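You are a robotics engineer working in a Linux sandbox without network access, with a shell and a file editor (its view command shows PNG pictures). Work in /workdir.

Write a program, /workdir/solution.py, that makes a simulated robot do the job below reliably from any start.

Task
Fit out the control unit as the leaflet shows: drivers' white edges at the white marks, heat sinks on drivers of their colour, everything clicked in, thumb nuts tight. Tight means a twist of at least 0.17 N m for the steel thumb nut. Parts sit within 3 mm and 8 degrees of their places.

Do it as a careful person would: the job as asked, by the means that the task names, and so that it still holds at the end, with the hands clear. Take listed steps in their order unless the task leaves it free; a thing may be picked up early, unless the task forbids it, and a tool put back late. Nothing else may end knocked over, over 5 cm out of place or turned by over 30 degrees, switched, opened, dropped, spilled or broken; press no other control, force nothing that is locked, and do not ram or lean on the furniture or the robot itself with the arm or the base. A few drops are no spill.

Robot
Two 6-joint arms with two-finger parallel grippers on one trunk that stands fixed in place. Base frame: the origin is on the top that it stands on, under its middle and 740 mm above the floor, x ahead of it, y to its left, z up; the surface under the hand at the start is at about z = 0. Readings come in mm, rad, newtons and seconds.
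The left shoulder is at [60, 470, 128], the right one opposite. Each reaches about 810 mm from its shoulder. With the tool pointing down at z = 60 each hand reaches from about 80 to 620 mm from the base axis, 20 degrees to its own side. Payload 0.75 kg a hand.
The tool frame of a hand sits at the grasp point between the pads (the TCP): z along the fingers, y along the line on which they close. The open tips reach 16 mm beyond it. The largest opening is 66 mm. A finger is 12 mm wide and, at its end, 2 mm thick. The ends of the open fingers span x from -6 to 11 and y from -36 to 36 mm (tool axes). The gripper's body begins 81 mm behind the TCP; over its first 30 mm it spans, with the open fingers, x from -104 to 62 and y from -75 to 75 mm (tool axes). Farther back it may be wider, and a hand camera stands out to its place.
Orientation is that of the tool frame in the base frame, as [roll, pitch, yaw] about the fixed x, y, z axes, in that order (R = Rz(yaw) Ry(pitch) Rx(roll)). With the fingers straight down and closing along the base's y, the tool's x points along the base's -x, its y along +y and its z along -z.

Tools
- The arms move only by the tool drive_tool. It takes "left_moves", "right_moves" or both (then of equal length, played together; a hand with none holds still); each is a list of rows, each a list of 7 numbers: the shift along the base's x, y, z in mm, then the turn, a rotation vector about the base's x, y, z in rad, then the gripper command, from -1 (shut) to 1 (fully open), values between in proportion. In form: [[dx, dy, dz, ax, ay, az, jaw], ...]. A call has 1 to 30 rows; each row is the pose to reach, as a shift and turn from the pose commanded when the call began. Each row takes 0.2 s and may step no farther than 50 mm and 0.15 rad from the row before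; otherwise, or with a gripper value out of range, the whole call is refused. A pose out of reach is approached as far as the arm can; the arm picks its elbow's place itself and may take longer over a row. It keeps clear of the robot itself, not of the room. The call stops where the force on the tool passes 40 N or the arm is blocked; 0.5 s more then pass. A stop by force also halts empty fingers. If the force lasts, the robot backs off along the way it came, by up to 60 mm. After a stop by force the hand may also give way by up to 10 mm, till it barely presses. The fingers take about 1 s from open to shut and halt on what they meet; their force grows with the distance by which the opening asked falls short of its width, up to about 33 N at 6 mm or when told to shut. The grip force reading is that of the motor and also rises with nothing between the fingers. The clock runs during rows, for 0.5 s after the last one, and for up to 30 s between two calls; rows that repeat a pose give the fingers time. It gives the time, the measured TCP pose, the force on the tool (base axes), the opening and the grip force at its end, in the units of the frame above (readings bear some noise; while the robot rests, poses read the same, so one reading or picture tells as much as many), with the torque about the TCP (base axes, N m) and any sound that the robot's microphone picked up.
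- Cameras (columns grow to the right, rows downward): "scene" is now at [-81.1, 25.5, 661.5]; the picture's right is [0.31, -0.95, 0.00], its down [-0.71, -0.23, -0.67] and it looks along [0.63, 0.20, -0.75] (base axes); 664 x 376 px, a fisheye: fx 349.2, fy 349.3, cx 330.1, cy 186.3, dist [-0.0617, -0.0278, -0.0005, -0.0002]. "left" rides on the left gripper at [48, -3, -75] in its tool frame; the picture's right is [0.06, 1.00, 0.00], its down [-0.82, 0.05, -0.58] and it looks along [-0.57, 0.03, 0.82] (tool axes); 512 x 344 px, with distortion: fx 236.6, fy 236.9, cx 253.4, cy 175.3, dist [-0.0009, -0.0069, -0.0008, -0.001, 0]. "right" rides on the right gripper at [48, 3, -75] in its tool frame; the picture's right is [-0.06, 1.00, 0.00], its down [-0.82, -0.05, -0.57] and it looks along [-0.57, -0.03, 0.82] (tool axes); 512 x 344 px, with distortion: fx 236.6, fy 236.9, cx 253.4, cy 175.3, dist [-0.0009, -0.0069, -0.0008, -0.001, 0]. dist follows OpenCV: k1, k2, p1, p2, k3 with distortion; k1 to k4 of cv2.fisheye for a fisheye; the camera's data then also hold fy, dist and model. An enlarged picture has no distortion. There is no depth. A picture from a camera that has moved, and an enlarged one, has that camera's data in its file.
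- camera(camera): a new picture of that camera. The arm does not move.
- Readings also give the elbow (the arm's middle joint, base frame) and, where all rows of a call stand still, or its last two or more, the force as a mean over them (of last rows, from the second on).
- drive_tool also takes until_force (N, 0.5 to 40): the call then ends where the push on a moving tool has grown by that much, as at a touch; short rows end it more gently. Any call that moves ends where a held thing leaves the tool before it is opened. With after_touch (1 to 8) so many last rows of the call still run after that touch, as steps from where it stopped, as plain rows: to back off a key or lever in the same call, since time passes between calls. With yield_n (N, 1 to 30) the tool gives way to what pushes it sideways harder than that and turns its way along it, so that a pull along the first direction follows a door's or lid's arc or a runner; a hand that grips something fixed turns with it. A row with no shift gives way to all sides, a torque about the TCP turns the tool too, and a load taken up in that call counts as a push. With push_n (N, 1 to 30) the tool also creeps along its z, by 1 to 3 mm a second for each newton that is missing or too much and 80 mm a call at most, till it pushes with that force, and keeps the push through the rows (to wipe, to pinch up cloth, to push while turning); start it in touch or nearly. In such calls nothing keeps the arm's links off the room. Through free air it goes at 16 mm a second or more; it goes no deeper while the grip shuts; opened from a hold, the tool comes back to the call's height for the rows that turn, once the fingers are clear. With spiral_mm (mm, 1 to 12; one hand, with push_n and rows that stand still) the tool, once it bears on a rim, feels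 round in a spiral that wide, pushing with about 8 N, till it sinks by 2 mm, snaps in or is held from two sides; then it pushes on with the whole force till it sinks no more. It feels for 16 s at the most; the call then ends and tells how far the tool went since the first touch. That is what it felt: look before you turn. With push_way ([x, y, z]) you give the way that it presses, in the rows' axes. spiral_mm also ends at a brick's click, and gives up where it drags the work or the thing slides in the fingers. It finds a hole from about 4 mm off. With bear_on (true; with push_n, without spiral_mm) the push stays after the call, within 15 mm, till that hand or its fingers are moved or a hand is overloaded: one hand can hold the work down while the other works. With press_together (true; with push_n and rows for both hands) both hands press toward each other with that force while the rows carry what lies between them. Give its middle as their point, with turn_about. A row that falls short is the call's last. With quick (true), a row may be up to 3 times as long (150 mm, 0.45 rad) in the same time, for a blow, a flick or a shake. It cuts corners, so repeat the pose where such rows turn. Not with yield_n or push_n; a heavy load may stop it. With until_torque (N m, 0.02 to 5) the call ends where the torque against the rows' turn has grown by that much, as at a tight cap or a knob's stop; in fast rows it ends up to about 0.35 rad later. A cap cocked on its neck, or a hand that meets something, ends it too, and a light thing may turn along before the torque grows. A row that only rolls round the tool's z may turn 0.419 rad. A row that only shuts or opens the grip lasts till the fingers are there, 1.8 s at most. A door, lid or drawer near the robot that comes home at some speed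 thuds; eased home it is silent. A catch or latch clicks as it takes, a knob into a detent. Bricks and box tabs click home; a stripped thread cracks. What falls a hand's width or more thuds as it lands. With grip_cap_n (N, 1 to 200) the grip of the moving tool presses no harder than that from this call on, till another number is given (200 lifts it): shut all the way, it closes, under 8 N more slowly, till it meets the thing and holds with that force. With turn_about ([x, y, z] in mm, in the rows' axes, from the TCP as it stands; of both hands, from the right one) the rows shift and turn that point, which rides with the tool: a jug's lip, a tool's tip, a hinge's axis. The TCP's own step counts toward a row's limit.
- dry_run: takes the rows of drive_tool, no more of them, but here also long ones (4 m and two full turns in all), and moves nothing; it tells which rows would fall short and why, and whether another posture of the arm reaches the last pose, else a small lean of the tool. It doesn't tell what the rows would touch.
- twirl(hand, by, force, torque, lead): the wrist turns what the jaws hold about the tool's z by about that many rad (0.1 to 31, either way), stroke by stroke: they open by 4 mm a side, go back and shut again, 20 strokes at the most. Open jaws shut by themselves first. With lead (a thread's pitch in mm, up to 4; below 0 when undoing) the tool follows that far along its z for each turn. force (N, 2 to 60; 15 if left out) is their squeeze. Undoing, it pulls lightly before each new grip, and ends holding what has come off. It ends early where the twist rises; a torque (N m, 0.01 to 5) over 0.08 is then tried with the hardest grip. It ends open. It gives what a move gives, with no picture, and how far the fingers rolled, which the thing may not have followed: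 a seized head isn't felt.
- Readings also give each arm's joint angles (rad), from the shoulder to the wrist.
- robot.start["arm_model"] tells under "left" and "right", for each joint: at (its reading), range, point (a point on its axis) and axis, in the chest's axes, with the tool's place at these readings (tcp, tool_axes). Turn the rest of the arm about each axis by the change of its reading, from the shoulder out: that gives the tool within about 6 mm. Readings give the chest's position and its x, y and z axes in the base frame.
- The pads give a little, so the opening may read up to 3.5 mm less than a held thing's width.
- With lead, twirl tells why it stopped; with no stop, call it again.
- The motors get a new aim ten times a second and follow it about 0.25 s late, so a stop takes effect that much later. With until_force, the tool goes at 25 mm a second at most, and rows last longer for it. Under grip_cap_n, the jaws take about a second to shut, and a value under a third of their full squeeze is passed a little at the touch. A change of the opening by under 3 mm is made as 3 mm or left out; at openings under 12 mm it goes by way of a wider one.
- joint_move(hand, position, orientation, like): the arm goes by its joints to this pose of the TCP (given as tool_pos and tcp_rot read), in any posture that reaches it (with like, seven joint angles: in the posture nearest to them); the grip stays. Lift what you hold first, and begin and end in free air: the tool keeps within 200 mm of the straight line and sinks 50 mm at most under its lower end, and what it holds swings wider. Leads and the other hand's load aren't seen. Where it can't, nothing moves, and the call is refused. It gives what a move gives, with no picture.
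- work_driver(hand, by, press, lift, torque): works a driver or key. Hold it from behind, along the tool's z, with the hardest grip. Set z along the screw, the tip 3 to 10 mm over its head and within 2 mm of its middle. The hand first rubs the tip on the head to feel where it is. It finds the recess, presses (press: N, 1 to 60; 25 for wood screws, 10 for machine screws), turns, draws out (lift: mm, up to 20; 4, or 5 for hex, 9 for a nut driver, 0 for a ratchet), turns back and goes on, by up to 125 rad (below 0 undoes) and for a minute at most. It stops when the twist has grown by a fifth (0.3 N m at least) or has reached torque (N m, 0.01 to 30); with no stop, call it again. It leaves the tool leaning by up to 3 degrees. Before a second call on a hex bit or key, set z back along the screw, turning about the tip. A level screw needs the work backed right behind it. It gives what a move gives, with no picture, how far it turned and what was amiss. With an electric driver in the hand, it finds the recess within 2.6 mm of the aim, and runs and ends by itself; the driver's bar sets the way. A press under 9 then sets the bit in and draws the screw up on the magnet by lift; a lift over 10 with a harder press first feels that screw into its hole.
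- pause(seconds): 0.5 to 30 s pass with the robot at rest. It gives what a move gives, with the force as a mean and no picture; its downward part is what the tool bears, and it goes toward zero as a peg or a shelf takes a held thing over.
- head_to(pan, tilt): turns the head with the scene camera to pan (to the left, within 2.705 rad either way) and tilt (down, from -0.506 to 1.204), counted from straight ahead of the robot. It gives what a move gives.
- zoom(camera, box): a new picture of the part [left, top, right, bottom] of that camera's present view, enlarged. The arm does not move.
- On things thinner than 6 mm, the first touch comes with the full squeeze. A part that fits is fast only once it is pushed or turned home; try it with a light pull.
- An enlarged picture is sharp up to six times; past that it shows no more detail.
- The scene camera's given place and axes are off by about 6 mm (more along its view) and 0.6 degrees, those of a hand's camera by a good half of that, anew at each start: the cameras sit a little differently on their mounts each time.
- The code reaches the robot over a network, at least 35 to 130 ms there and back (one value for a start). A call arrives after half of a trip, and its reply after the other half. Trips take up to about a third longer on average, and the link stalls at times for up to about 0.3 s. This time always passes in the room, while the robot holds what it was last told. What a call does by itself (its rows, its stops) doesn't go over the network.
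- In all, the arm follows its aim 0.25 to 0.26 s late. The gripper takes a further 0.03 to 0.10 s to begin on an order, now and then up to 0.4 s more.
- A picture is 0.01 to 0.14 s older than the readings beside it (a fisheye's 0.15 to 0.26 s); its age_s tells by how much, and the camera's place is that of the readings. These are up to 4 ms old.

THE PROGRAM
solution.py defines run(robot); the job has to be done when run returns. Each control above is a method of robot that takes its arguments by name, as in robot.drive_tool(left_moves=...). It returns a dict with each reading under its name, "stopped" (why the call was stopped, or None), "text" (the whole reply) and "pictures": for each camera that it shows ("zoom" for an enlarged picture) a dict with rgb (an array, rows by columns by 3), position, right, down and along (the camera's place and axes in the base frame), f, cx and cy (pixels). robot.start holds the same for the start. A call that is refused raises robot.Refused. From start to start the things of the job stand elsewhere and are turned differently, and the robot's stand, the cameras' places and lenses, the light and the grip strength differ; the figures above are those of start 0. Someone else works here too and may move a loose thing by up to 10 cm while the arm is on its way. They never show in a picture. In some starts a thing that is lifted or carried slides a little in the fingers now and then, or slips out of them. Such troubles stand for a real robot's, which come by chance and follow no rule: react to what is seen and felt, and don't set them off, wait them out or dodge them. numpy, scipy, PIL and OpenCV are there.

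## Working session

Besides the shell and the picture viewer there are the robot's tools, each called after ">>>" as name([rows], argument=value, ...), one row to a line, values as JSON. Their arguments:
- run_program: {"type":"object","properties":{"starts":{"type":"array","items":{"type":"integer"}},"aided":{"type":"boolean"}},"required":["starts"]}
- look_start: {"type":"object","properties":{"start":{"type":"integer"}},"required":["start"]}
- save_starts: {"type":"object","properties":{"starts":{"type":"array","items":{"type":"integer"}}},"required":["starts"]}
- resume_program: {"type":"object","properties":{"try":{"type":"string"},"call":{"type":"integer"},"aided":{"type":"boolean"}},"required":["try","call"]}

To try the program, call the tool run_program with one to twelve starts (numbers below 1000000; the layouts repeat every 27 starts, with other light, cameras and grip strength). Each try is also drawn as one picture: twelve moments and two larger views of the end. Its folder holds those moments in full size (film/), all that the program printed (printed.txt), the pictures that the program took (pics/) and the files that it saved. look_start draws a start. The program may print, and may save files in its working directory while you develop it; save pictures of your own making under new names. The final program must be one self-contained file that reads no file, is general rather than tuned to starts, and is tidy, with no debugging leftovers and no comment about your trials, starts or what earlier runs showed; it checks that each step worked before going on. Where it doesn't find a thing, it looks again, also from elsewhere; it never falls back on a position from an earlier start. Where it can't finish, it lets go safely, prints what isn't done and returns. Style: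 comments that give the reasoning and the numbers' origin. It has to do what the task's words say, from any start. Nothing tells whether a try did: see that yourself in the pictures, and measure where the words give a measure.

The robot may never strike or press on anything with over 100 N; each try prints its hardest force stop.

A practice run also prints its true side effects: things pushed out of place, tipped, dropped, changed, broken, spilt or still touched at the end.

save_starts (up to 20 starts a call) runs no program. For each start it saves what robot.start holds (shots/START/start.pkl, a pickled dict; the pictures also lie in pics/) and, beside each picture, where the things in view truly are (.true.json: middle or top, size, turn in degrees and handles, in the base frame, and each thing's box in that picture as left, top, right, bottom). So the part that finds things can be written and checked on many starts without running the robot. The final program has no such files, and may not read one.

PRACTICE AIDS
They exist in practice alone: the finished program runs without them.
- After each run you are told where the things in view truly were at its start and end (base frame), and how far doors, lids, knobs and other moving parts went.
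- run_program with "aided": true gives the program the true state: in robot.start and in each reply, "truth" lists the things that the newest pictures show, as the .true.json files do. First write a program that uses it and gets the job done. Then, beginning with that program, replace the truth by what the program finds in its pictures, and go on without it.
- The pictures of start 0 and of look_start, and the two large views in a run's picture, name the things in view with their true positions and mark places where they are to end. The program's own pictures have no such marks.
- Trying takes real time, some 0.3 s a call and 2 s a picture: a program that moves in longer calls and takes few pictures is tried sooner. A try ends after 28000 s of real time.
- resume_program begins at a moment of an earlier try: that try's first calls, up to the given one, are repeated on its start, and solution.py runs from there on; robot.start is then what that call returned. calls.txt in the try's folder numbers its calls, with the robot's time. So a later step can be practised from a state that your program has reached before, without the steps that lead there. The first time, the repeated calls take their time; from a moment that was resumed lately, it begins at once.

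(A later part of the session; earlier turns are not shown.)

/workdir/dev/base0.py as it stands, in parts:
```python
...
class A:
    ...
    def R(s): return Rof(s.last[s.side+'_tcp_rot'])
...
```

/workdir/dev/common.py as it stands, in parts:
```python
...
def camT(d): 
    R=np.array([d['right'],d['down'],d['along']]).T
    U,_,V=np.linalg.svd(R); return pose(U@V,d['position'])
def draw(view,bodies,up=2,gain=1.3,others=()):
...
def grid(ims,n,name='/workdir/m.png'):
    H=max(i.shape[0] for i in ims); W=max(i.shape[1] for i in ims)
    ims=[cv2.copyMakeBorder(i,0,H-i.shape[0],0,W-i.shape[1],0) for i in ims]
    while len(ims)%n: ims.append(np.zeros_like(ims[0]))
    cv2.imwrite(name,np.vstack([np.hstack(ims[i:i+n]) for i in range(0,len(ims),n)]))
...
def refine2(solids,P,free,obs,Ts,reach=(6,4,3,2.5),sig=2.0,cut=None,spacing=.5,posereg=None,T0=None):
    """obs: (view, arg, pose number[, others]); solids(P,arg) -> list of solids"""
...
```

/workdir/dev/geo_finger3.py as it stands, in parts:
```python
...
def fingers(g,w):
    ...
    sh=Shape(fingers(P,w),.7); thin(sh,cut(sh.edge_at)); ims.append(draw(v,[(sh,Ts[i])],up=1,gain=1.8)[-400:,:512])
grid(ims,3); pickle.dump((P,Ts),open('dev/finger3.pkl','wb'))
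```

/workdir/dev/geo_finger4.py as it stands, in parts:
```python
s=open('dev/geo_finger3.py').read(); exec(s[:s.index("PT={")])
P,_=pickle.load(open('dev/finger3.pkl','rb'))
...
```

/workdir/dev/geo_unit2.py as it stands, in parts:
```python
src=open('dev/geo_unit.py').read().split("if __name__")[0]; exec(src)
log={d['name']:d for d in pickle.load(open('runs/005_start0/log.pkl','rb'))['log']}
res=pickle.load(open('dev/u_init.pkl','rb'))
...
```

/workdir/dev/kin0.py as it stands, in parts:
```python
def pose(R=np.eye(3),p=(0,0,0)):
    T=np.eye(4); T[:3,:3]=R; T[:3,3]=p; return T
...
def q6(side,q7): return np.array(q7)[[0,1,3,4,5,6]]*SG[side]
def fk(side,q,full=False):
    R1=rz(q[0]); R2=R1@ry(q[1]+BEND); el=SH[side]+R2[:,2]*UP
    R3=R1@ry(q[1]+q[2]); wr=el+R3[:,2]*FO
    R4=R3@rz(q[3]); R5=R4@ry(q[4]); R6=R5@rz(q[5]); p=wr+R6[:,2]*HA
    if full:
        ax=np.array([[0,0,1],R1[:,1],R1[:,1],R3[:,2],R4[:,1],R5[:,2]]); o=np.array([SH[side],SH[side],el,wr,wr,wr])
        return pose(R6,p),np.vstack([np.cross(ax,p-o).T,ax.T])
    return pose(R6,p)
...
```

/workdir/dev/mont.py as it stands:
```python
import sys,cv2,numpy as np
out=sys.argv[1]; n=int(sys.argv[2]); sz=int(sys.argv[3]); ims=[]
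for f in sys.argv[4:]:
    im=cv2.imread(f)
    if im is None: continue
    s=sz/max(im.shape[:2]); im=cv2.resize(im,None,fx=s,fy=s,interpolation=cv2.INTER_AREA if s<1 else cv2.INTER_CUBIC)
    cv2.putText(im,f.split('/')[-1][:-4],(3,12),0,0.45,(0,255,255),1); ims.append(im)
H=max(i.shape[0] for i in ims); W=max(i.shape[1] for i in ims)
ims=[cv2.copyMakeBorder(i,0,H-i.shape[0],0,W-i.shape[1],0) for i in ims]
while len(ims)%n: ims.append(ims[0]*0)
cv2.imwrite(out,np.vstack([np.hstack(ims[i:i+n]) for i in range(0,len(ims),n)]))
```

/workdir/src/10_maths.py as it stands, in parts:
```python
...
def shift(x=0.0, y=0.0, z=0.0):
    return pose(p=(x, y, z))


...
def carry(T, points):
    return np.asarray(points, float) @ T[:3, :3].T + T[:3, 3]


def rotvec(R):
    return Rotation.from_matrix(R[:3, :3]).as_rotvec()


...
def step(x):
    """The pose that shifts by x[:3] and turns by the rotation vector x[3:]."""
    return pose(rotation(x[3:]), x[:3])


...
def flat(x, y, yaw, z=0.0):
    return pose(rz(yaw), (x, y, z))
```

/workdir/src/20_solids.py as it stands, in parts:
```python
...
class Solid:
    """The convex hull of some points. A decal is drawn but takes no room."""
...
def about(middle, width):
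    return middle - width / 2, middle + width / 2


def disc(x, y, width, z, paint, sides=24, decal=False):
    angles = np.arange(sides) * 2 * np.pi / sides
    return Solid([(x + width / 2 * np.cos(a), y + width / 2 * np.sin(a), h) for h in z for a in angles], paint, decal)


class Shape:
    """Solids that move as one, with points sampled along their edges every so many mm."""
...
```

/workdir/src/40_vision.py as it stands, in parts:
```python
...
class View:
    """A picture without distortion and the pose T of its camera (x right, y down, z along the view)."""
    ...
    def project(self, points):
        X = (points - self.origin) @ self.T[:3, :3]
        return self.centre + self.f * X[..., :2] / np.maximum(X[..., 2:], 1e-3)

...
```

View /workdir/m.png

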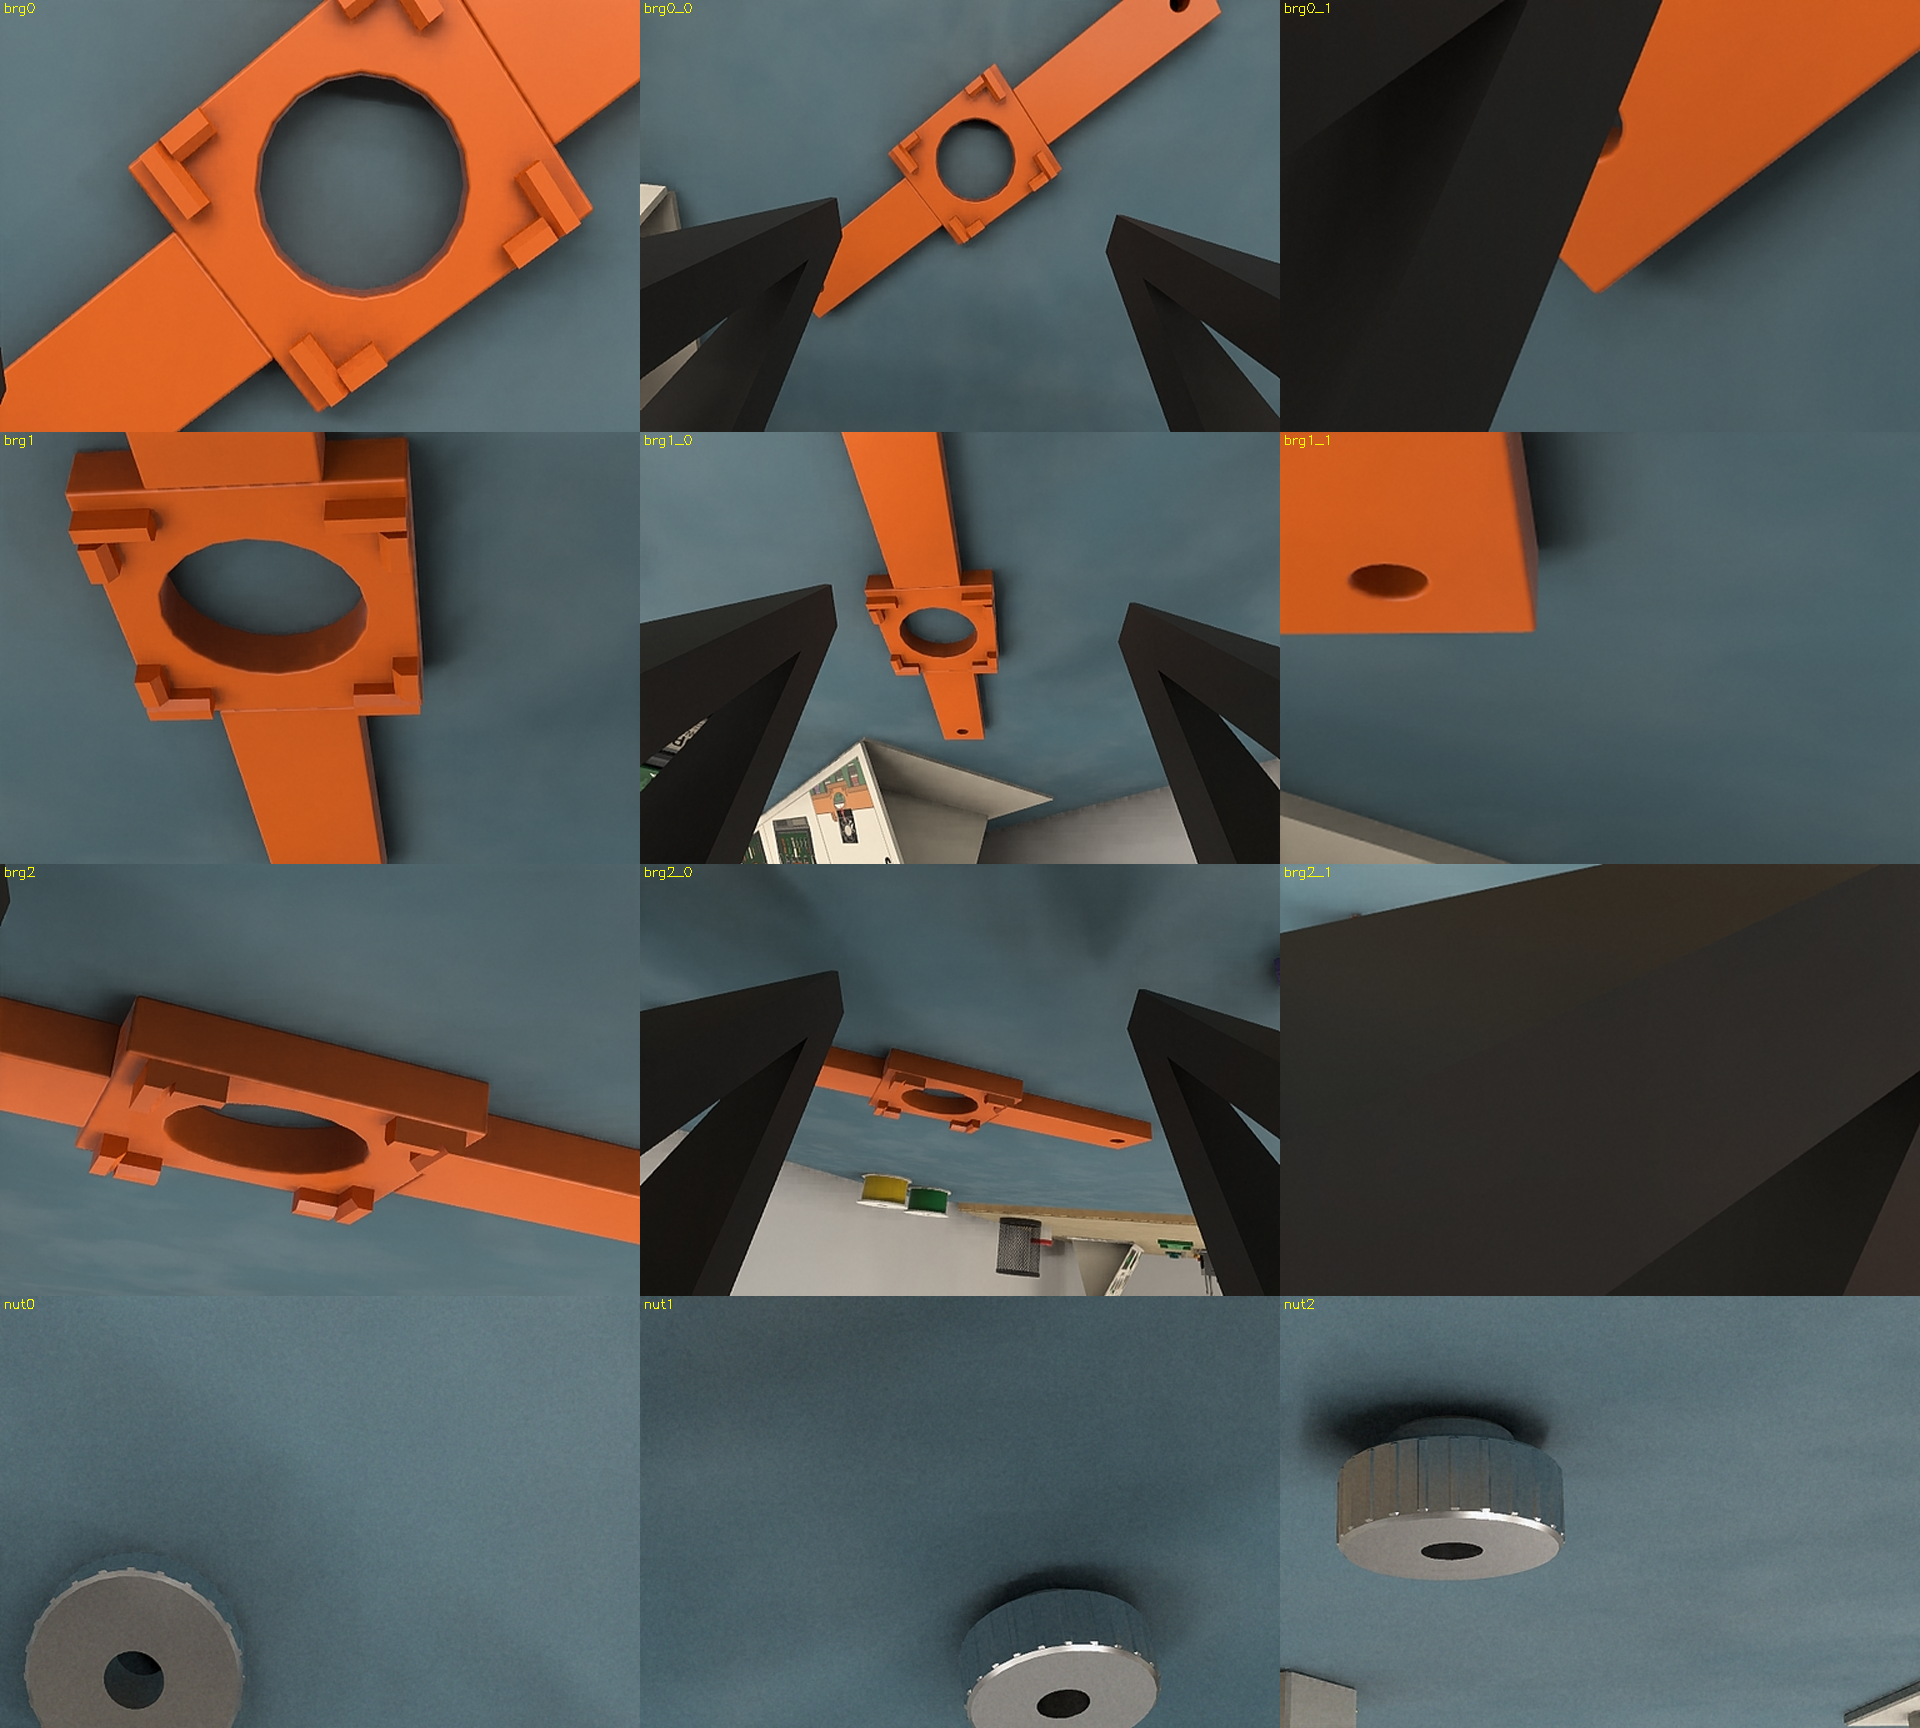

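```bash
cd /workdir; cat > dev/geo_brg.py <<'E'
s=open('dev/geo_finger3.py').read(); exec(s[:s.index("G=dict")])
FG=pickle.load(open('dev/finger3.pkl','rb'))[0]
log={d['name']:d for d in pickle.load(open('runs/005_start0/log.pkl','rb'))['log']}
FS=Shape(fingers(FG,66),3)
def brg(p,arg=None):
    g=type('o',(),p); S=[]
    for s in(-1,1):
        S+=[box((s*g.px,s*g.L),g.w,(0,g.h),'orange'),disc(s*g.hx,0,g.o,(g.h-1,g.h+.02),'hole',decal=True)]
        for t in(-1,1):
            S+=[box((s*g.a0,s*g.a1),(t*g.b0,t*g.b1),(g.h-1,g.lh),'orange'),box((s*g.c0,s*g.c1),(t*g.d0,t*g.d1),(g.h-1,g.lh),'orange')]
    for k in range(16):
        ring=[]
        for a in (k*np.pi/8,(k+1)*np.pi/8):
            c=np.array([np.cos(a),np.sin(a)]); ring+=[c*g.D/2,c/np.abs(c).max()*[g.px,g.py]]
        S.append(Solid([(*q,z) for q in ring for z in(0,g.h)],'orange'))
    return S
P=dict(px=26,py=23,L=106,w=26,h=8,hx=95,o=7,D=29,a0=20.5,a1=23.5,b0=11,b1=23,c0=12,c1=20,d0=20.5,d1=23,lh=12.5)
PT={'brg0':[((-26,-23,8),(319,411)),((-26,23,8),(129,167)),((26,-23,8),(593,208))],
'brg1':[((-26,-23,8),(66,60)),((-26,23,8),(406,46)),((26,23,8),(421,280)),((26,-23,8),(148,287))],
'brg2':[((-26,-23,8),(126,184)),((26,-23,8),(487,271)),((-26,23,8),(75,281)),((-26,-23,0),(136,133)),((26,-23,0),(489,218))]}
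obs=[];Ts=[];T0=[]
for n,pts in PT.items():
    d=log[n]; v=View(d,camT(d)); X=np.array([a for a,_ in pts],float); U=np.array([b for _,b in pts])*.8; best=None
    for m in (1,-1):
      for y in (135,-45):
        T=flat(524,370,y*DEG); Xm=X*[1,m,1]
        r=least_squares(lambda x:np.r_[(v.project(carry(T@step(x),Xm))-U).ravel(),x[:3]/10,x[3:]/.03],np.zeros(6))
        if best is None or r.cost<best[0]: best=r.cost,T@step(r.x)
    print(n,best[0]); Ts.append(best[1]); T0.append(best[1])
    for e in('','_0','_1'):
        d=log[n+e]; obs.append((View(d,camT(d)),0,len(Ts)-1,[(FS,pose(d['tR'],d['tp'])@shift(4,1.5,-1))]))
P,Ts=refine2(brg,P,[k for k in P if k!='hx'],obs,Ts,reach=(16,12,9,7,5,4,3,2.5,2.5),sig=1.5)
sh=Shape(brg(P),.6)
grid([draw(v,[(sh,Ts[i])],up=1,gain=1.1,others=o) for v,_,i,o in obs[:8]],3)
E
rm -f m.png; time python3 dev/geo_brg.py; python3 - <<'E'
import json,glob
for t in json.load(open(glob.glob('/workdir/shots/0/pics/*scene*.true.json')[0])) if 0 else []: pass
import pickle
seen={}
for f in glob.glob('/workdir/shots/*/pics/*.true.json')+glob.glob('/workdir/shots/*/*.true.json'):
    j=json.load(open(f)); j=j if isinstance(j,list) else j.get('things',j)
    for t in j:
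        if t.get('tilt',0)==0 or t['name'] not in seen: seen[t['name']]=t['size']
print(seen)
E
```

```text
brg0 6.898530376479413
brg1 17.266210256902617
brg2 12.680982794933325
rms 0.236 inl 0.51 px=27.70(0.04) py=24.72(0.04) L=104.85(0.13) w=25.74(0.04) h=8.58(0.03) o=6.66(0.15) D=34.15(0.06) a0=21.64(0.05) a1=24.47(0.04) b0=12.88(0.06) b1=24.51(0.05) c0=12.89(0.04) c1=20.28(0.07) d0=21.71(0.07) d1=24.49(0.04) lh=12.82(0.03)
{'control unit': [210.0, 130.0, 94.0], 'fan bridge': [212.0, 50.0, 13.0], 'red motor driver': [18.0, 25.0, 13.0], 'green motor driver': [18.0, 25.0, 13.0], 'blue motor driver': [18.0, 25.0, 13.0], 'purple motor driver': [18.0, 25.0, 13.0], 'red heat sink': [14.0, 14.0, 13.0], 'green heat sink': [14.0, 14.0, 13.0], 'blue heat sink': [14.0, 14.0, 13.0], 'purple heat sink': [14.0, 14.0, 13.0], 'red blade fuse': [5.0, 19.0, 19.0], 'blue blade fuse': [5.0, 19.0, 19.0], 'yellow blade fuse': [5.0, 19.0, 19.0], 'relay': [14.0, 28.0, 30.0], 'green terminal block': [12.0, 22.0, 23.0], 'orange terminal block': [12.0, 22.0, 23.0], 'steel thumb nut': [24.0, 24.0, 13.0], 'square fan': [40.0, 40.0, 15.0], 'driver rack': [190.0, 44.0, 11.0]}
real	0m8.762s
user	0m9.791s
sys	0m0.160s
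```

View /workdir/m.png

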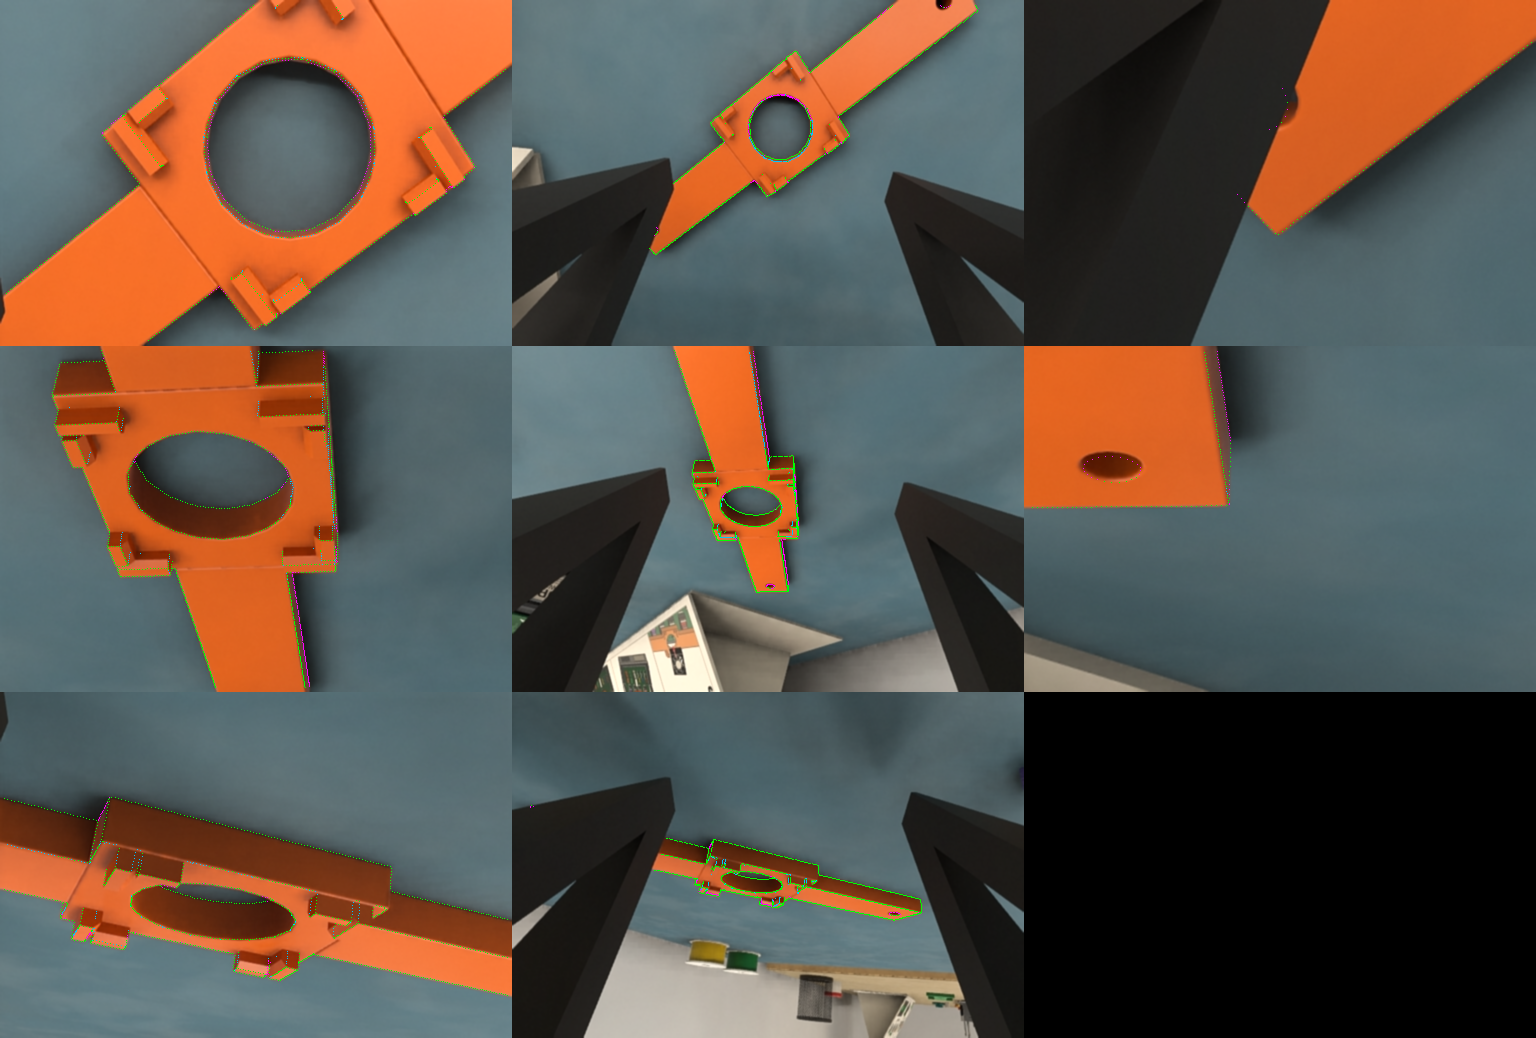

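```bash
cd /workdir; cat dev/stats.py; python3 - <<'E'
import json,glob,numpy as np
for n in range(20):
    seen={}
    for f in sorted(glob.glob(f'/workdir/shots/{n}/**/*.true.json',recursive=True)):
        j=json.load(open(f)); j=j if isinstance(j,list) else j.get('things',j)
        for t in j: seen.setdefault(t['name']+str(t['centre'][:2]),t)
    u=[t for t in seen.values() if t['name']=='control unit'][0]
    out=f"{n} U{u['centre'][:2]} y{u.get('yaw')}"
    for t in seen.values():
        if 'rack' in t['name']: out+=f" | {t['name']} {t['centre']} {t.get('yaw')} {t['size']}"
        z0={'driver':7,'sink':7,'fuse':3,'relay':7,'block':6,'nut':7,'fan':8,'bridge':7}.get(t['name'].split()[-1])
        if z0 and abs(t['centre'][2]-z0)>1: out+=f" | {t['name'].replace('motor ','')} {t['centre']} y{t.get('yaw')} t{t.get('tilt')}"
    print(out.replace('.0',''))
E
rm -f m.png; python3 dev/mont.py m.png 2 800 runs/005_start0/rackl.png runs/005_start0/rackr.png runs/006_start3/tl.png runs/006_start3/tr.png
```

```text
import json,numpy as np,pickle
allp={}
for s in range(20):
    th={}
    for c in ['scene','left','right']:
        d=json.load(open(f'shots/{s}/pics/000_{c}.true.json'))
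        for t in d['things']:
            th[(t['name'],tuple(t['centre']))]=t
    st=pickle.load(open(f'shots/{s}/start.pkl','rb'))
    u=[t for t in th.values() if t['name']=='control unit'][0]
    c=np.array(u['centre'][:2])
    odd=[(t['name'][:14],t['tilt'],t['foot_top_z']) for t in th.values() if (t['foot_top_z'][0]>1 or t['tilt'] not in (0,90) or (t['tilt']==90)!=any(k in t['name'] for k in('fuse','relay','term')))]
    print(s,c,u['yaw'],'dL',int(np.hypot(*(c-[60,470]))),'dR',int(np.hypot(*(c-[60,-470]))),np.round(st['pictures']['scene']['position']),odd)
    for t in th.values(): allp.setdefault(t['name'].replace('red ','').replace('green ','').replace('blue ','').replace('purple ','').replace('yellow ','').replace('orange ',''),[]).append(t['centre'][:2]+t['size'])
for k,v in allp.items():
    v=np.array(v); dl=np.hypot(*(v[:,:2]-[60,470]).T); dr=np.hypot(*(v[:,:2]-[60,-470]).T)
    print(k,len(v),v[:,:2].min(0),v[:,:2].max(0),v[0,2:],'dL',int(dl.min()),int(dl.max()),'dR',int(dr.min()),int(dr.max()),'best',int(np.minimum(dl,dr).max()))
0 U[387, 133] y-180 | purple driver [197, 268, 12] y-91 t0
1 U[314, 46] y-174 | relay [217, -302, 15] y-95 t57
2 U[371, 148] y-14 | purple driver [277, 460, 9] y99 t14 | driver rack [260, 392, 6] -81 [190, 44, 11]
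3 U[419, 78] y86 | blue driver [263, 308, 9] y164 t23 | purple driver [213, 394, 12] y-74 t0
4 U[359, 49] y-89 | red driver [239, 243, 11] y54 t6
5 U[336, 94] y-91
6 U[284, 132] y47 | red driver [202, 360, 12] y-84 t0 | purple driver [197, 407, 12] y-84 t0
7 U[357, 108] y-95 | red driver [283, 318, 12] y-94 t0
8 U[269, 150] y-90 | blue driver [241, 362, 10] y-28 t17 | purple driver [194, 433, 9] y101 t17
9 U[311, 29] y-98
10 U[312, 113] y-90 | green driver [273, 493, 10] y108 t12 | yellow blade fuse [240, -233, 6] y29 t90
11 U[321, 12] y-3 | purple driver [142, 286, 12] y-62 t0
12 U[297, 146] y176 | purple driver [260, 447, 10] y-41 t0 | orange terminal block [289, -114, 8] y158 t90
13 U[253, 44] y-172
14 U[319, -50] y-90 | purple driver [264, 235, 12] y-88 t0
15 U[326, 161] y-118 | purple driver [243, 451, 9] y128 t15
16 U[267, -8] y144 | red driver [233, 251, 12] y-60 t0 | purple driver [209, 293, 12] y-60 t0
17 U[297, -13] y-86 | purple driver [272, 315, 10] y-96 t0
18 U[290, 161] y-2
19 U[353, -72] y30 | red driver [267, 111, 11] y-172 t7
```

View /workdir/m.png

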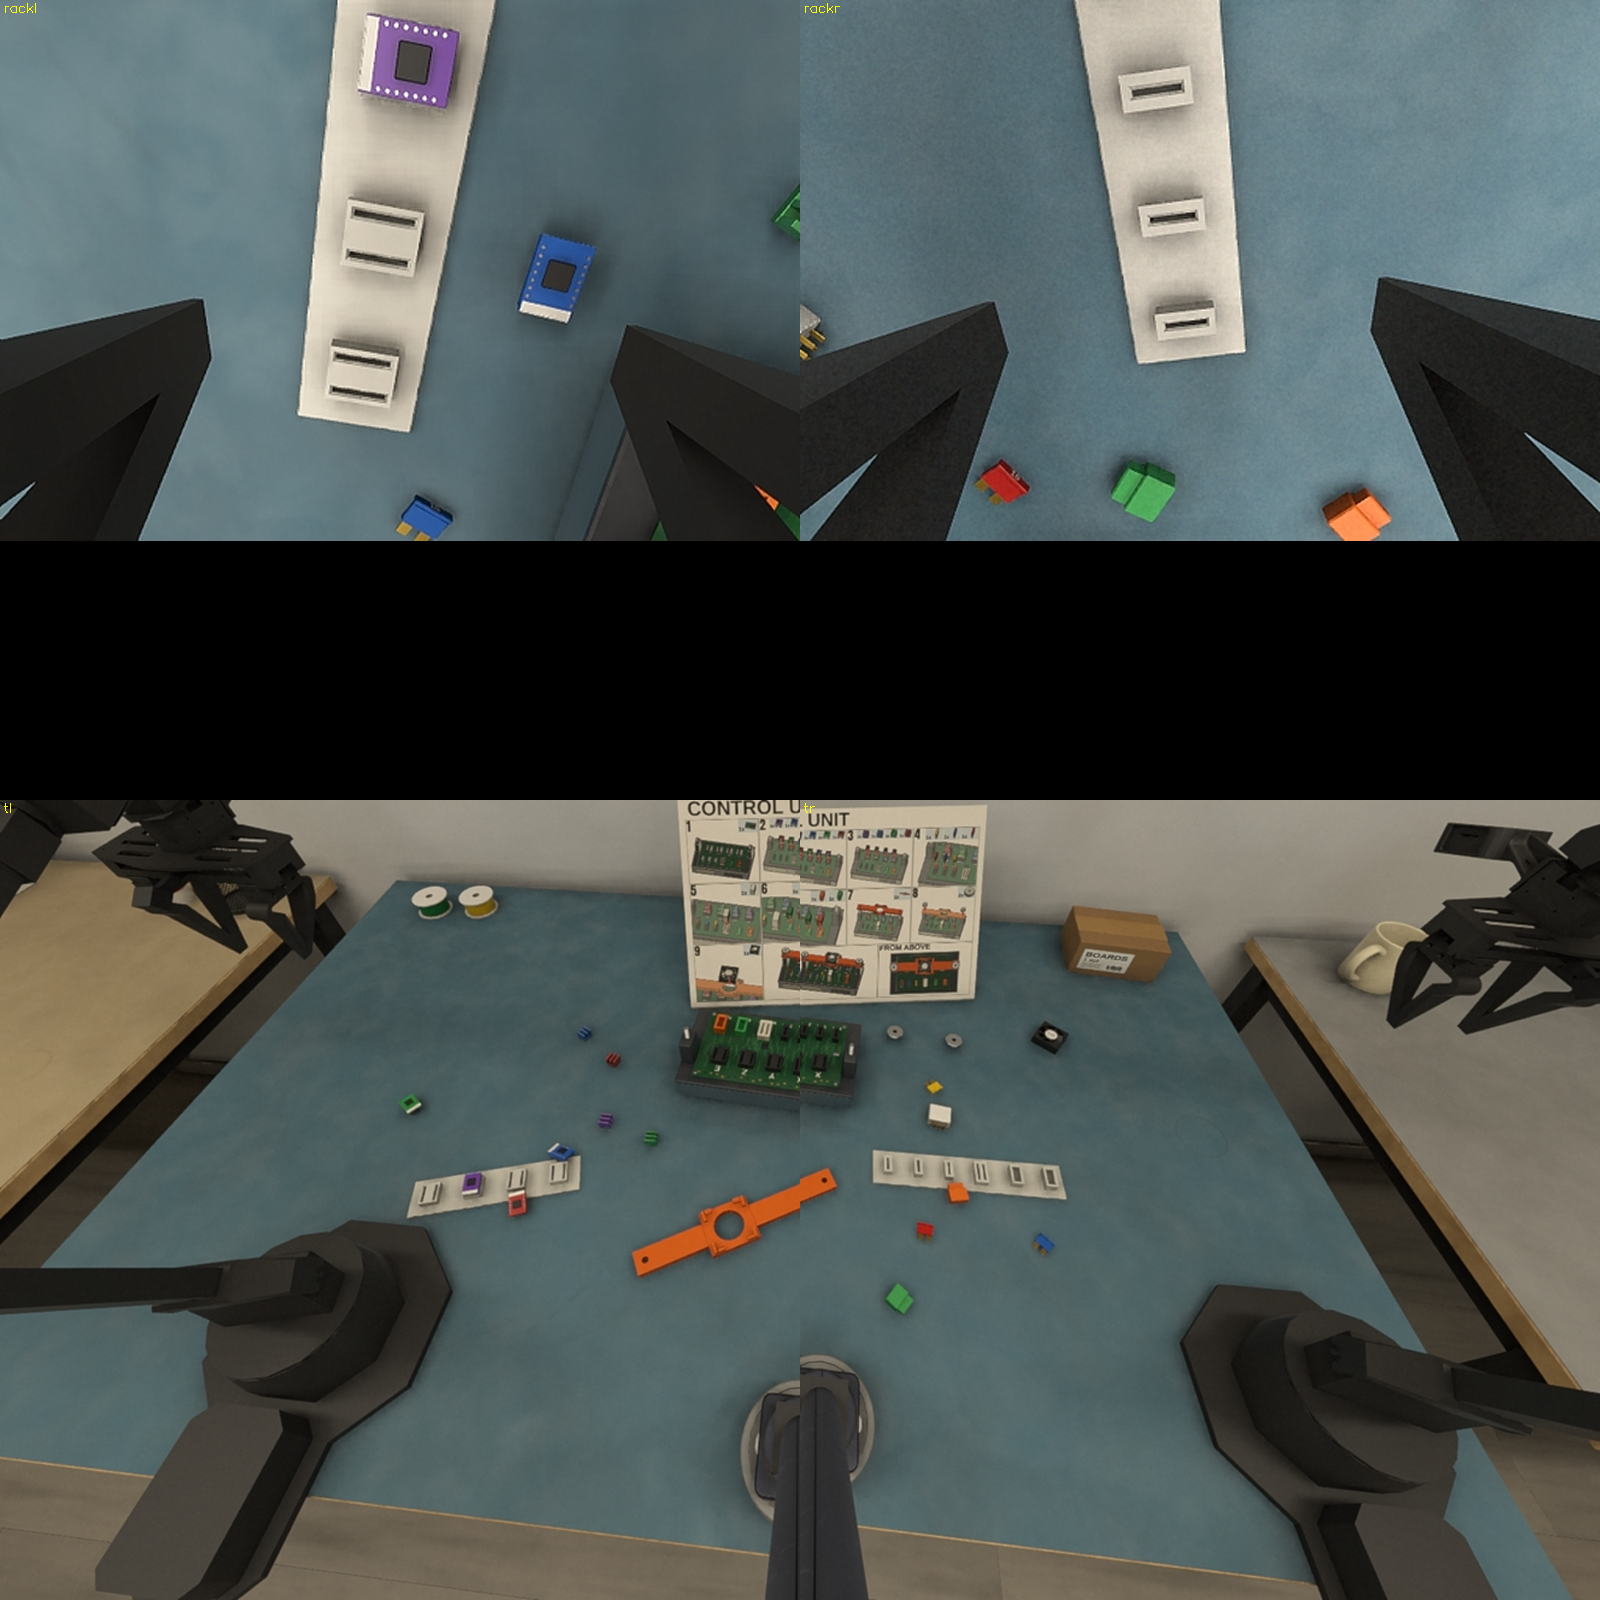

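```bash
cd /workdir; cat > dev/reach.py <<'E'
import json,glob,numpy as np
SH={'L':np.array([60,470,128.1]),'R':np.array([60,-470,128.1])}
def need(s,P):
    d=np.hypot(*(P[:2]-SH[s][:2]))
    for t in range(0,60):
        a=np.radians(t)
        if np.hypot(d-213*np.sin(a),P[2]+213*np.cos(a)-128.1)<598: return t
    return 99
for n in range(20):
    seen={}
    for f in sorted(glob.glob(f'/workdir/shots/{n}/pics/*.true.json')):
        for t in json.load(open(f))['things']: seen.setdefault(t['name']+str(t['centre'][:2]),t)
    u=[t for t in seen.values() if t['name']=='control unit'][0]; a=np.radians(u['yaw']); R=np.array([[np.cos(a),-np.sin(a)],[np.sin(a),np.cos(a)]])
    o=f"{n:2d} "
    for grp in ([(x,22,65) for x in(-54,-18,18,54)],[(x,-30,70) for x in(-70,-24,4,65)],[(-95,22,105),(95,22,105)],[(0,22,105)]):
        for x,y,z in grp:
            P=np.r_[R@[x,y]+u['centre'][:2],z]; o+=f"{need('L',P):2d}/{need('R',P):<2d} "
        o+='| '
    w=[(t['name'].split()[-1],need('L',np.r_[t['centre'][:2],30]),need('R',np.r_[t['centre'][:2],30])) for t in seen.values() if t is not u]
    print(o,[x for x in w if min(x[1:])>0])
E
python3 dev/reach.py
```

```text
 0  0/31  0/26  0/21  0/17 |  0/47  0/40  0/36  0/29 |  0/40  0/16 |  0/26 |  [('nut', 14, 11)]
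 1  0/3   0/0   0/0   0/0  |  0/17  0/10  0/6   0/0  |  0/13  0/0  |  0/0  |  []
 2  0/34  0/35  0/38  0/41 |  0/20  0/21  0/23  0/28 |  0/35  0/47 |  0/39 |  []
 3  0/5   0/14  0/22  0/31 |  7/10  0/20  0/26  0/41 |  6/0   0/44 |  0/21 |  []
 4  0/21  0/13  0/5   0/0  |  0/19  0/8   0/1   0/0  |  0/33 11/0  |  0/12 |  []
 5  0/29  0/20  0/12  0/3  |  0/28  0/16  0/10  0/0  |  0/42  0/0  |  0/19 |  [('fuse', 16, 8)]
 6  0/7   0/15  0/24  0/33 |  0/0   0/9   0/16  0/31 |  0/0   0/47 |  0/22 |  []
 7  0/35  0/26  0/17  0/9  |  0/35  0/23  0/16  0/1  |  0/49  0/2  |  0/24 |  [('fuse', 6, 12)]
 8  0/36  0/27  0/18  0/9  |  0/37  0/24  0/17  0/2  |  0/51  0/2  |  0/25 |  []
 9  0/11  0/2   0/0   0/0  |  0/11  0/0   0/0   0/0  |  0/24  9/0  |  0/0  |  [('relay', 27, 1)]
10  0/31  0/22  0/13  0/5  |  0/30  0/19  0/12  0/0  |  0/44  0/0  |  0/21 |  []
11  0/0   0/0   0/0   0/4  |  0/0   0/0   0/0   3/0  |  0/0   1/13 |  0/1  |  []
12  0/21  0/18  0/15  0/13 |  0/36  0/32  0/30  0/26 |  0/28  0/14 |  0/19 |  [('fuse', 4, 17)]
13  0/0   0/0   0/0   0/0  |  0/9   0/3   0/0   0/0  |  0/5   0/0  |  0/0  |  []
14  0/0   0/0   8/0  16/0  |  0/0   0/0   0/0  14/0  |  0/6  29/0  |  7/0  |  []
15  0/44  0/33  0/23  0/14 |  0/51  0/36  0/29  0/13 |  0/99  0/6  |  0/31 |  []
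16  0/0   0/0   0/0   0/0  |  0/0   0/0   0/0   0/0  | 13/0   0/0  |  0/0  |  [('bridge', 1, 99)]
17  0/0   0/0   0/0   5/0  |  0/0   0/0   0/0   4/0  |  0/11 18/0  |  0/0  |  []
18  0/27  0/29  0/32  0/36 |  0/13  0/16  0/18  0/24 |  0/27  0/43 |  0/33 |  []
19  6/0   5/0   4/0   5/0  | 20/0  19/0  18/0  19/0  | 10/0   9/7  |  8/0  |  []
```

```bash
cd /workdir; cat dev/cal1.py dev/cal2.py; python3 - <<'E'
exec(open('dev/common.py').read()); p0=pose
exec(open('dev/kin0.py').read())
for r in ('007_start11','007_start13'):
    L=pickle.load(open(f'runs/{r}/log.pkl','rb'))['log']
    for side in('left','right'):
        ds=[d for d in L if d['cam']==side]
        X=np.array([np.r_[(inv(pose(d['tR'],d['tp']))@camT(d))[:3,3],rotvec(inv(pose(d['tR'],d['tp']))@camT(d))] for d in ds])
        Y=np.array([gap(fk(side,q6(side,d['q'])),pose(d['tR'],d['tp'])) for d in ds])
        Z=np.array([np.r_[(inv(fk(side,q6(side,d['q'])))@camT(d))[:3,3]] for d in ds])
        np.set_printoptions(precision=4)
        print(r,side,len(ds),X.mean(0),X.std(0)); print('   fk-vs-tool',Y.mean(0),Y.std(0),'fk-cam',Z.mean(0),Z.std(0))
print(ds[20]['q'],ds[20]['tp'],ds[20]['position'],ds[20]['right'],ds[20].keys())
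E
```

```text
exec(open('dev/common.py').read())
out={}
for run in sys.argv[1:]:
    D=pickle.load(open(run+'/log.pkl','rb')); u=[t for t in D['start']['truth'] if t['name']=='control unit'][0]
    U=flat(*u['centre'][:2],u['yaw']*DEG); rec=[]
    for d in D['log']:
        if not d['name'].startswith('c_'): continue
        v=View(d,camT(d)); c=[]
        o=Outline(v,UNIT,U,most=250); X=carry(U,[0,0,40]); s=v.scale(X)
        for a in np.arange(-4,5)*10:
            for b in np.arange(-4,5)*10:
                for r in (-4,0,4):
                    T=shift(*(v.T[:3,0]*a+v.T[:3,1]*b))@U@pose(rz(r*DEG)); c.append((o.match(v,T,6*s)[2].mean(),len(c),T))
        best=None
        for _,_,T in sorted(c,reverse=True)[:10]:
            f=fit(v,UNIT,T,stiffness([20,20,20,5,5,5]),8,most=300)
            if best is None or f.score>best.score: best=f
            if f.score>.65: break
        best=fit(v,UNIT,best.T,stiffness([20,20,20,5,5,5]),3,most=1500)
        rec.append(dict(side=d['side'],q=d['q'],tool=pose(d['tR'],d['tp']),cam=v.T,CU=inv(v.T)@best.T,score=best.score,info=best.info,U=U))
    print(run,np.round([r['score'] for r in rec],2))
    out[run]=rec
pickle.dump(out,open('dev/cal.pkl','wb'))
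exec(open('dev/common.py').read()); Rot=Rotation
exec(open('dev/kin0.py').read())
out=pickle.load(open('dev/cal.pkl','rb'))
def grav(side,q):
    # torques about the joints of point masses at forearm middle, wrist, gripper
    R1=rz(q[0]); el=SH[side]+(R1@ry(q[1]+BEND))[:,2]*UP; R3=R1@ry(q[1]+q[2]); wr=el+R3[:,2]*FO
    R4=R3@rz(q[3]); R5=R4@ry(q[4]); R6=R5@rz(q[5])
    ax=np.array([[0,0,1],R1[:,1],R1[:,1],R3[:,2],R4[:,1],R5[:,2]]); o=np.array([SH[side],SH[side],el,wr,wr,wr])
    ms=[(0.8,(SH[side]+el)/2*.6+.4*el,2),(0.75,(el+wr)/2,3),(0.75,wr+R6@[-12,0,80],6)]
    t=np.zeros(6)
    for m,p,n in ms: t[:n]+=(ax*np.cross(p-o,[0,0,-9.81*m])).sum(1)[:n]/1000
    return t
for run,rec in out.items():
  for side in('left','right'):
    R=[r for r in rec if r['side']==side]
    for i,r in enumerate(R):
        r['qq']=ik(side,r['tool'],q6(side,r['q'])); r['dir']=np.sign(r['qq']-R[i-1]['qq']) if i else np.zeros(6); r['g']=grav(side,r['qq']); r['M']=inv(r['tool'])@r['cam']
    R=[r for r in R if r['score']>.45]
    M=R[0]['M']; U0=R[0]['U']
    blocks={'off':6,'mount':6,'U':3,'sag':6,'back':6,'base':6,'sgn':6,'gain':6}
    def res(x,use):
        p={k:np.zeros(n) for k,n in blocks.items()}; i=0
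        for k in use: p[k]=x[i:i+blocks[k]]; i+=blocks[k]
        U=U0@flat(p['U'][0],p['U'][1],p['U'][2]*DEG); o=[]
        sc=np.array([1,1,1,DEG,DEG,DEG]); B=shift(*SH[side])@step(p['base']*sc)@shift(*-SH[side])
        for r in R:
            q=r['qq']+DEG*(p['off']+p['sag']*r['g']+p['back']*r['dir']+p['sgn']*np.tanh(r['g']/.05)+p['gain']*(r['qq']-[0,0,1.5,0,1.5,0]))
            T=B@fk(side,q)@step(p['mount']*sc); Tt=U@inv(r['CU'])@inv(M)
            o.append(np.r_[(T[:3,3]-Tt[:3,3]),rotvec(T[:3,:3]@Tt[:3,:3].T)/DEG*4])
        return np.r_[np.ravel(o),x*.05]
    print('==',run,side,len(R))
    for use in (['off','mount','U'],['off','mount','U','sag'],['off','mount','U','sag','back'],['off','mount','U','sag','sgn'],['off','mount','U','sag','base'],['off','mount','U','sag','gain']):
        n=sum(blocks[k] for k in use); s=least_squares(res,np.zeros(n),args=(use,),loss='soft_l1',max_nfev=15)
        e=s.fun[:-n].reshape(-1,6); print(use[3:],'rms',np.sqrt((e**2).mean(0)).round(2)/[1,1,1,4,4,4],'last',s.x[-6:].round(2))
        if len(use)==4: print('     off',s.x[:6].round(2),'mount',s.x[6:12].round(2),'U',s.x[12:15].round(2))
007_start11 left 43 [ 47.8323  -2.7439 -73.4891  -0.4902  -0.4615   1.4586] [0.6389 0.4798 0.2912 0.0008 0.0012 0.0008]
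   fk-vs-tool [-0.0462 -0.0288 -0.2168 -0.0003 -0.0009 -0.0009] [0.304  0.3969 0.249  0.0009 0.0009 0.0008] fk-cam [ 47.8481  -2.8421 -73.663 ] [0.8247 0.7307 0.3857]
007_start11 right 43 [ 47.5119   2.7951 -74.9839  -0.4695  -0.4978   1.5734] [0.6463 0.8413 0.3544 0.0009 0.001  0.0007]
   fk-vs-tool [ 0.1077  0.1882 -0.2344 -0.0005 -0.0006  0.0003] [0.4165 0.402  0.2684 0.0008 0.0011 0.0012] fk-cam [ 47.6607   2.9604 -75.1932] [0.5137 0.7211 0.3995]
007_start13 left 43 [ 47.9668  -2.7698 -73.5848  -0.4903  -0.4614   1.4594] [0.5916 0.5405 0.24   0.0009 0.0008 0.0005]
   fk-vs-tool [-0.0019 -0.0184 -0.1758 -0.0001 -0.0009 -0.0007] [0.3673 0.353  0.2704 0.0011 0.0008 0.0009] fk-cam [ 48.0259  -2.8277 -73.7194] [0.7063 0.7839 0.3686]
007_start13 right 43 [ 47.4875   2.7524 -75.3307  -0.4692  -0.498    1.5741] [0.8111 0.7113 0.3737 0.001  0.0009 0.0007]
   fk-vs-tool [ 0.209   0.0956 -0.1362 -0.0002 -0.0006  0.0008] [0.3993 0.3997 0.3009 0.001  0.0011 0.0011] fk-cam [ 47.7395   2.868  -75.439 ] [0.6811 0.7442 0.4401]
[1.55, 0.518, 0.0, 1.114, -0.464, 1.56, 2.014] [159.4  19.2 162.1] [ 89.8  45.7 208.8] [0.4457 0.8789 0.1701] dict_keys(['position', 'right', 'down', 'along', 'f', 'cx', 'cy', 'age_s', 'rgb', 'name', 'side', 'cam', 'tp', 'tR', 'q', 'w', 'truth'])
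```

```bash
cd /workdir; cat > dev/geo_unit3.py <<'E'
s=open('dev/geo_finger3.py').read(); exec(s[:s.index("G=dict")])
FG,FT=pickle.load(open('dev/finger3.pkl','rb')); FT=FT[-4:]
cal=pickle.load(open('dev/cal.pkl','rb')); FG2=dict(FG); 
FS=Shape(fingers(FG,66),5)
obs=[];Ts=[];meta=[]
for ri,run in enumerate(cal):
    ds=[d for d in pickle.load(open(run+'/log.pkl','rb'))['log'] if d['name'].startswith('c_')]
    for d,r in zip(ds,cal[run]):
        if r['score']<.4: continue
        v=View(d,camT(d)); F=pose(d['tR'],d['tp'])@FT[2*ri+(d['side']=='right')]
        Ts.append(v.T@r['CU']); obs.append((v,0,len(Ts)-1,[(Shape(fingers(FG,d['w']),9) if abs(d['w']-66)>1 else FS,F)])); meta.append((run,r,d))
def U(p,arg=None):
    g=type('o',(),p)
    def sock(x,y,w,l,h,c): return box(about(x,w),about(y,l),(g.pt,h),c)
    S=[box(g.cw,g.cl,(0,g.ch),'case',g.cb),box(g.pw,g.pl,(g.p0,g.pt),'pcb'),box(g.k,about(g.ky,g.k),(g.pt,g.kh),'black'),sock(g.rx,g.fy,g.rw,g.rl,g.rh,'white')]
    for x in(-54,-18,18,54): S+=[sock(x,22,g.dw,g.dl,g.dh,'black'),box(about(x,g.mw),(g.m0,g.m1),(g.pt,g.mh),'white')]
    S+=[sock(x,g.fy,g.fw,g.fl,g.fh,'black') for x in(g.f1,g.f2,g.f3)]+[sock(x,g.fy,g.bw,g.bl,g.bh,c) for x,c in((g.b1,'green'),(g.b2,'orange'))]
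    for s in(-1,1):
        S+=[box(about(s*g.ox,g.ow),about(g.oy,g.ol),(30,g.oh),'case',g.ob),disc(s*g.ox,g.oy,g.sd,(g.oh,g.sh),'white',16)]
        S+=[disc(s*80,y,5,(g.pt,g.sc),'steel',12) for y in(-51,51)]
    return S
P=dict(cw=210,cl=130,ch=31,cb=.8,pw=170,pl=112,p0=35,pt=36.6,k=10.6,ky=-6.2,kh=37.5,rx=4,fy=-30,rw=16,rl=28,rh=45.6,dw=20,dl=24,dh=45.1,mw=14,m0=5,m1=8,mh=36.8,fw=9,fl=22,fh=46.6,f1=-70,f2=-47,f3=-24,bw=14,bl=25,bh=47.6,b1=36,b2=65,ox=95,ow=16,oy=22,ol=30,oh=71,ob=1,sd=6,sh=93.5,sc=37.8)
sel=list(range(0,len(obs),2))
o2=[(obs[i][0],0,k,obs[i][3]) for k,i in enumerate(sel)]
P,T2=refine2(U,P,[k for k in P if k not in('pt','pw')],o2,[Ts[i] for i in sel],reach=(4,3,2.5,2.5,2.5),sig=.7,spacing=1.5)
sh=Shape(U(P),.7)
grid([draw(o2[i][0],[(sh,T2[i])],up=2,gain=1.3,others=o2[i][3]) for i in (0,5,21,40)],2)
E
rm -f m.png; time python3 dev/geo_unit3.py
```

```text
rms 0.204 inl 0.62 cw=206.54(0.08) cl=126.69(0.08) ch=29.80(0.04) cb=-1.73(0.04) pl=112.18(0.03) p0=33.75(0.03) k=10.03(0.04) ky=-6.02(0.03) kh=37.18(0.05) rx=4.02(0.02) fy=-30.00(0.01) rw=16.38(0.03) rl=28.22(0.04) rh=45.72(0.03) dw=20.08(0.02) dl=24.06(0.02) dh=45.00(0.02) mw=14.38(0.05) m0=4.80(0.02) m1=8.13(0.02) mh=36.84(0.03) fw=9.04(0.02) fl=21.96(0.03) fh=46.50(0.03) f1=-69.95(0.02) f2=-46.97(0.02) f3=-23.97(0.02) bw=14.25(0.02) bl=25.20(0.03) bh=47.74(0.03) b1=36.02(0.02) b2=65.04(0.02) ox=94.96(0.01) ow=15.88(0.03) oy=21.99(0.02) ol=29.82(0.03) oh=70.58(0.03) ob=0.89(0.02) sd=5.73(0.03) sh=92.92(0.16) sc=38.04(0.04)
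real	1m49.650s
user	2m21.269s
sys	0m7.339s
```

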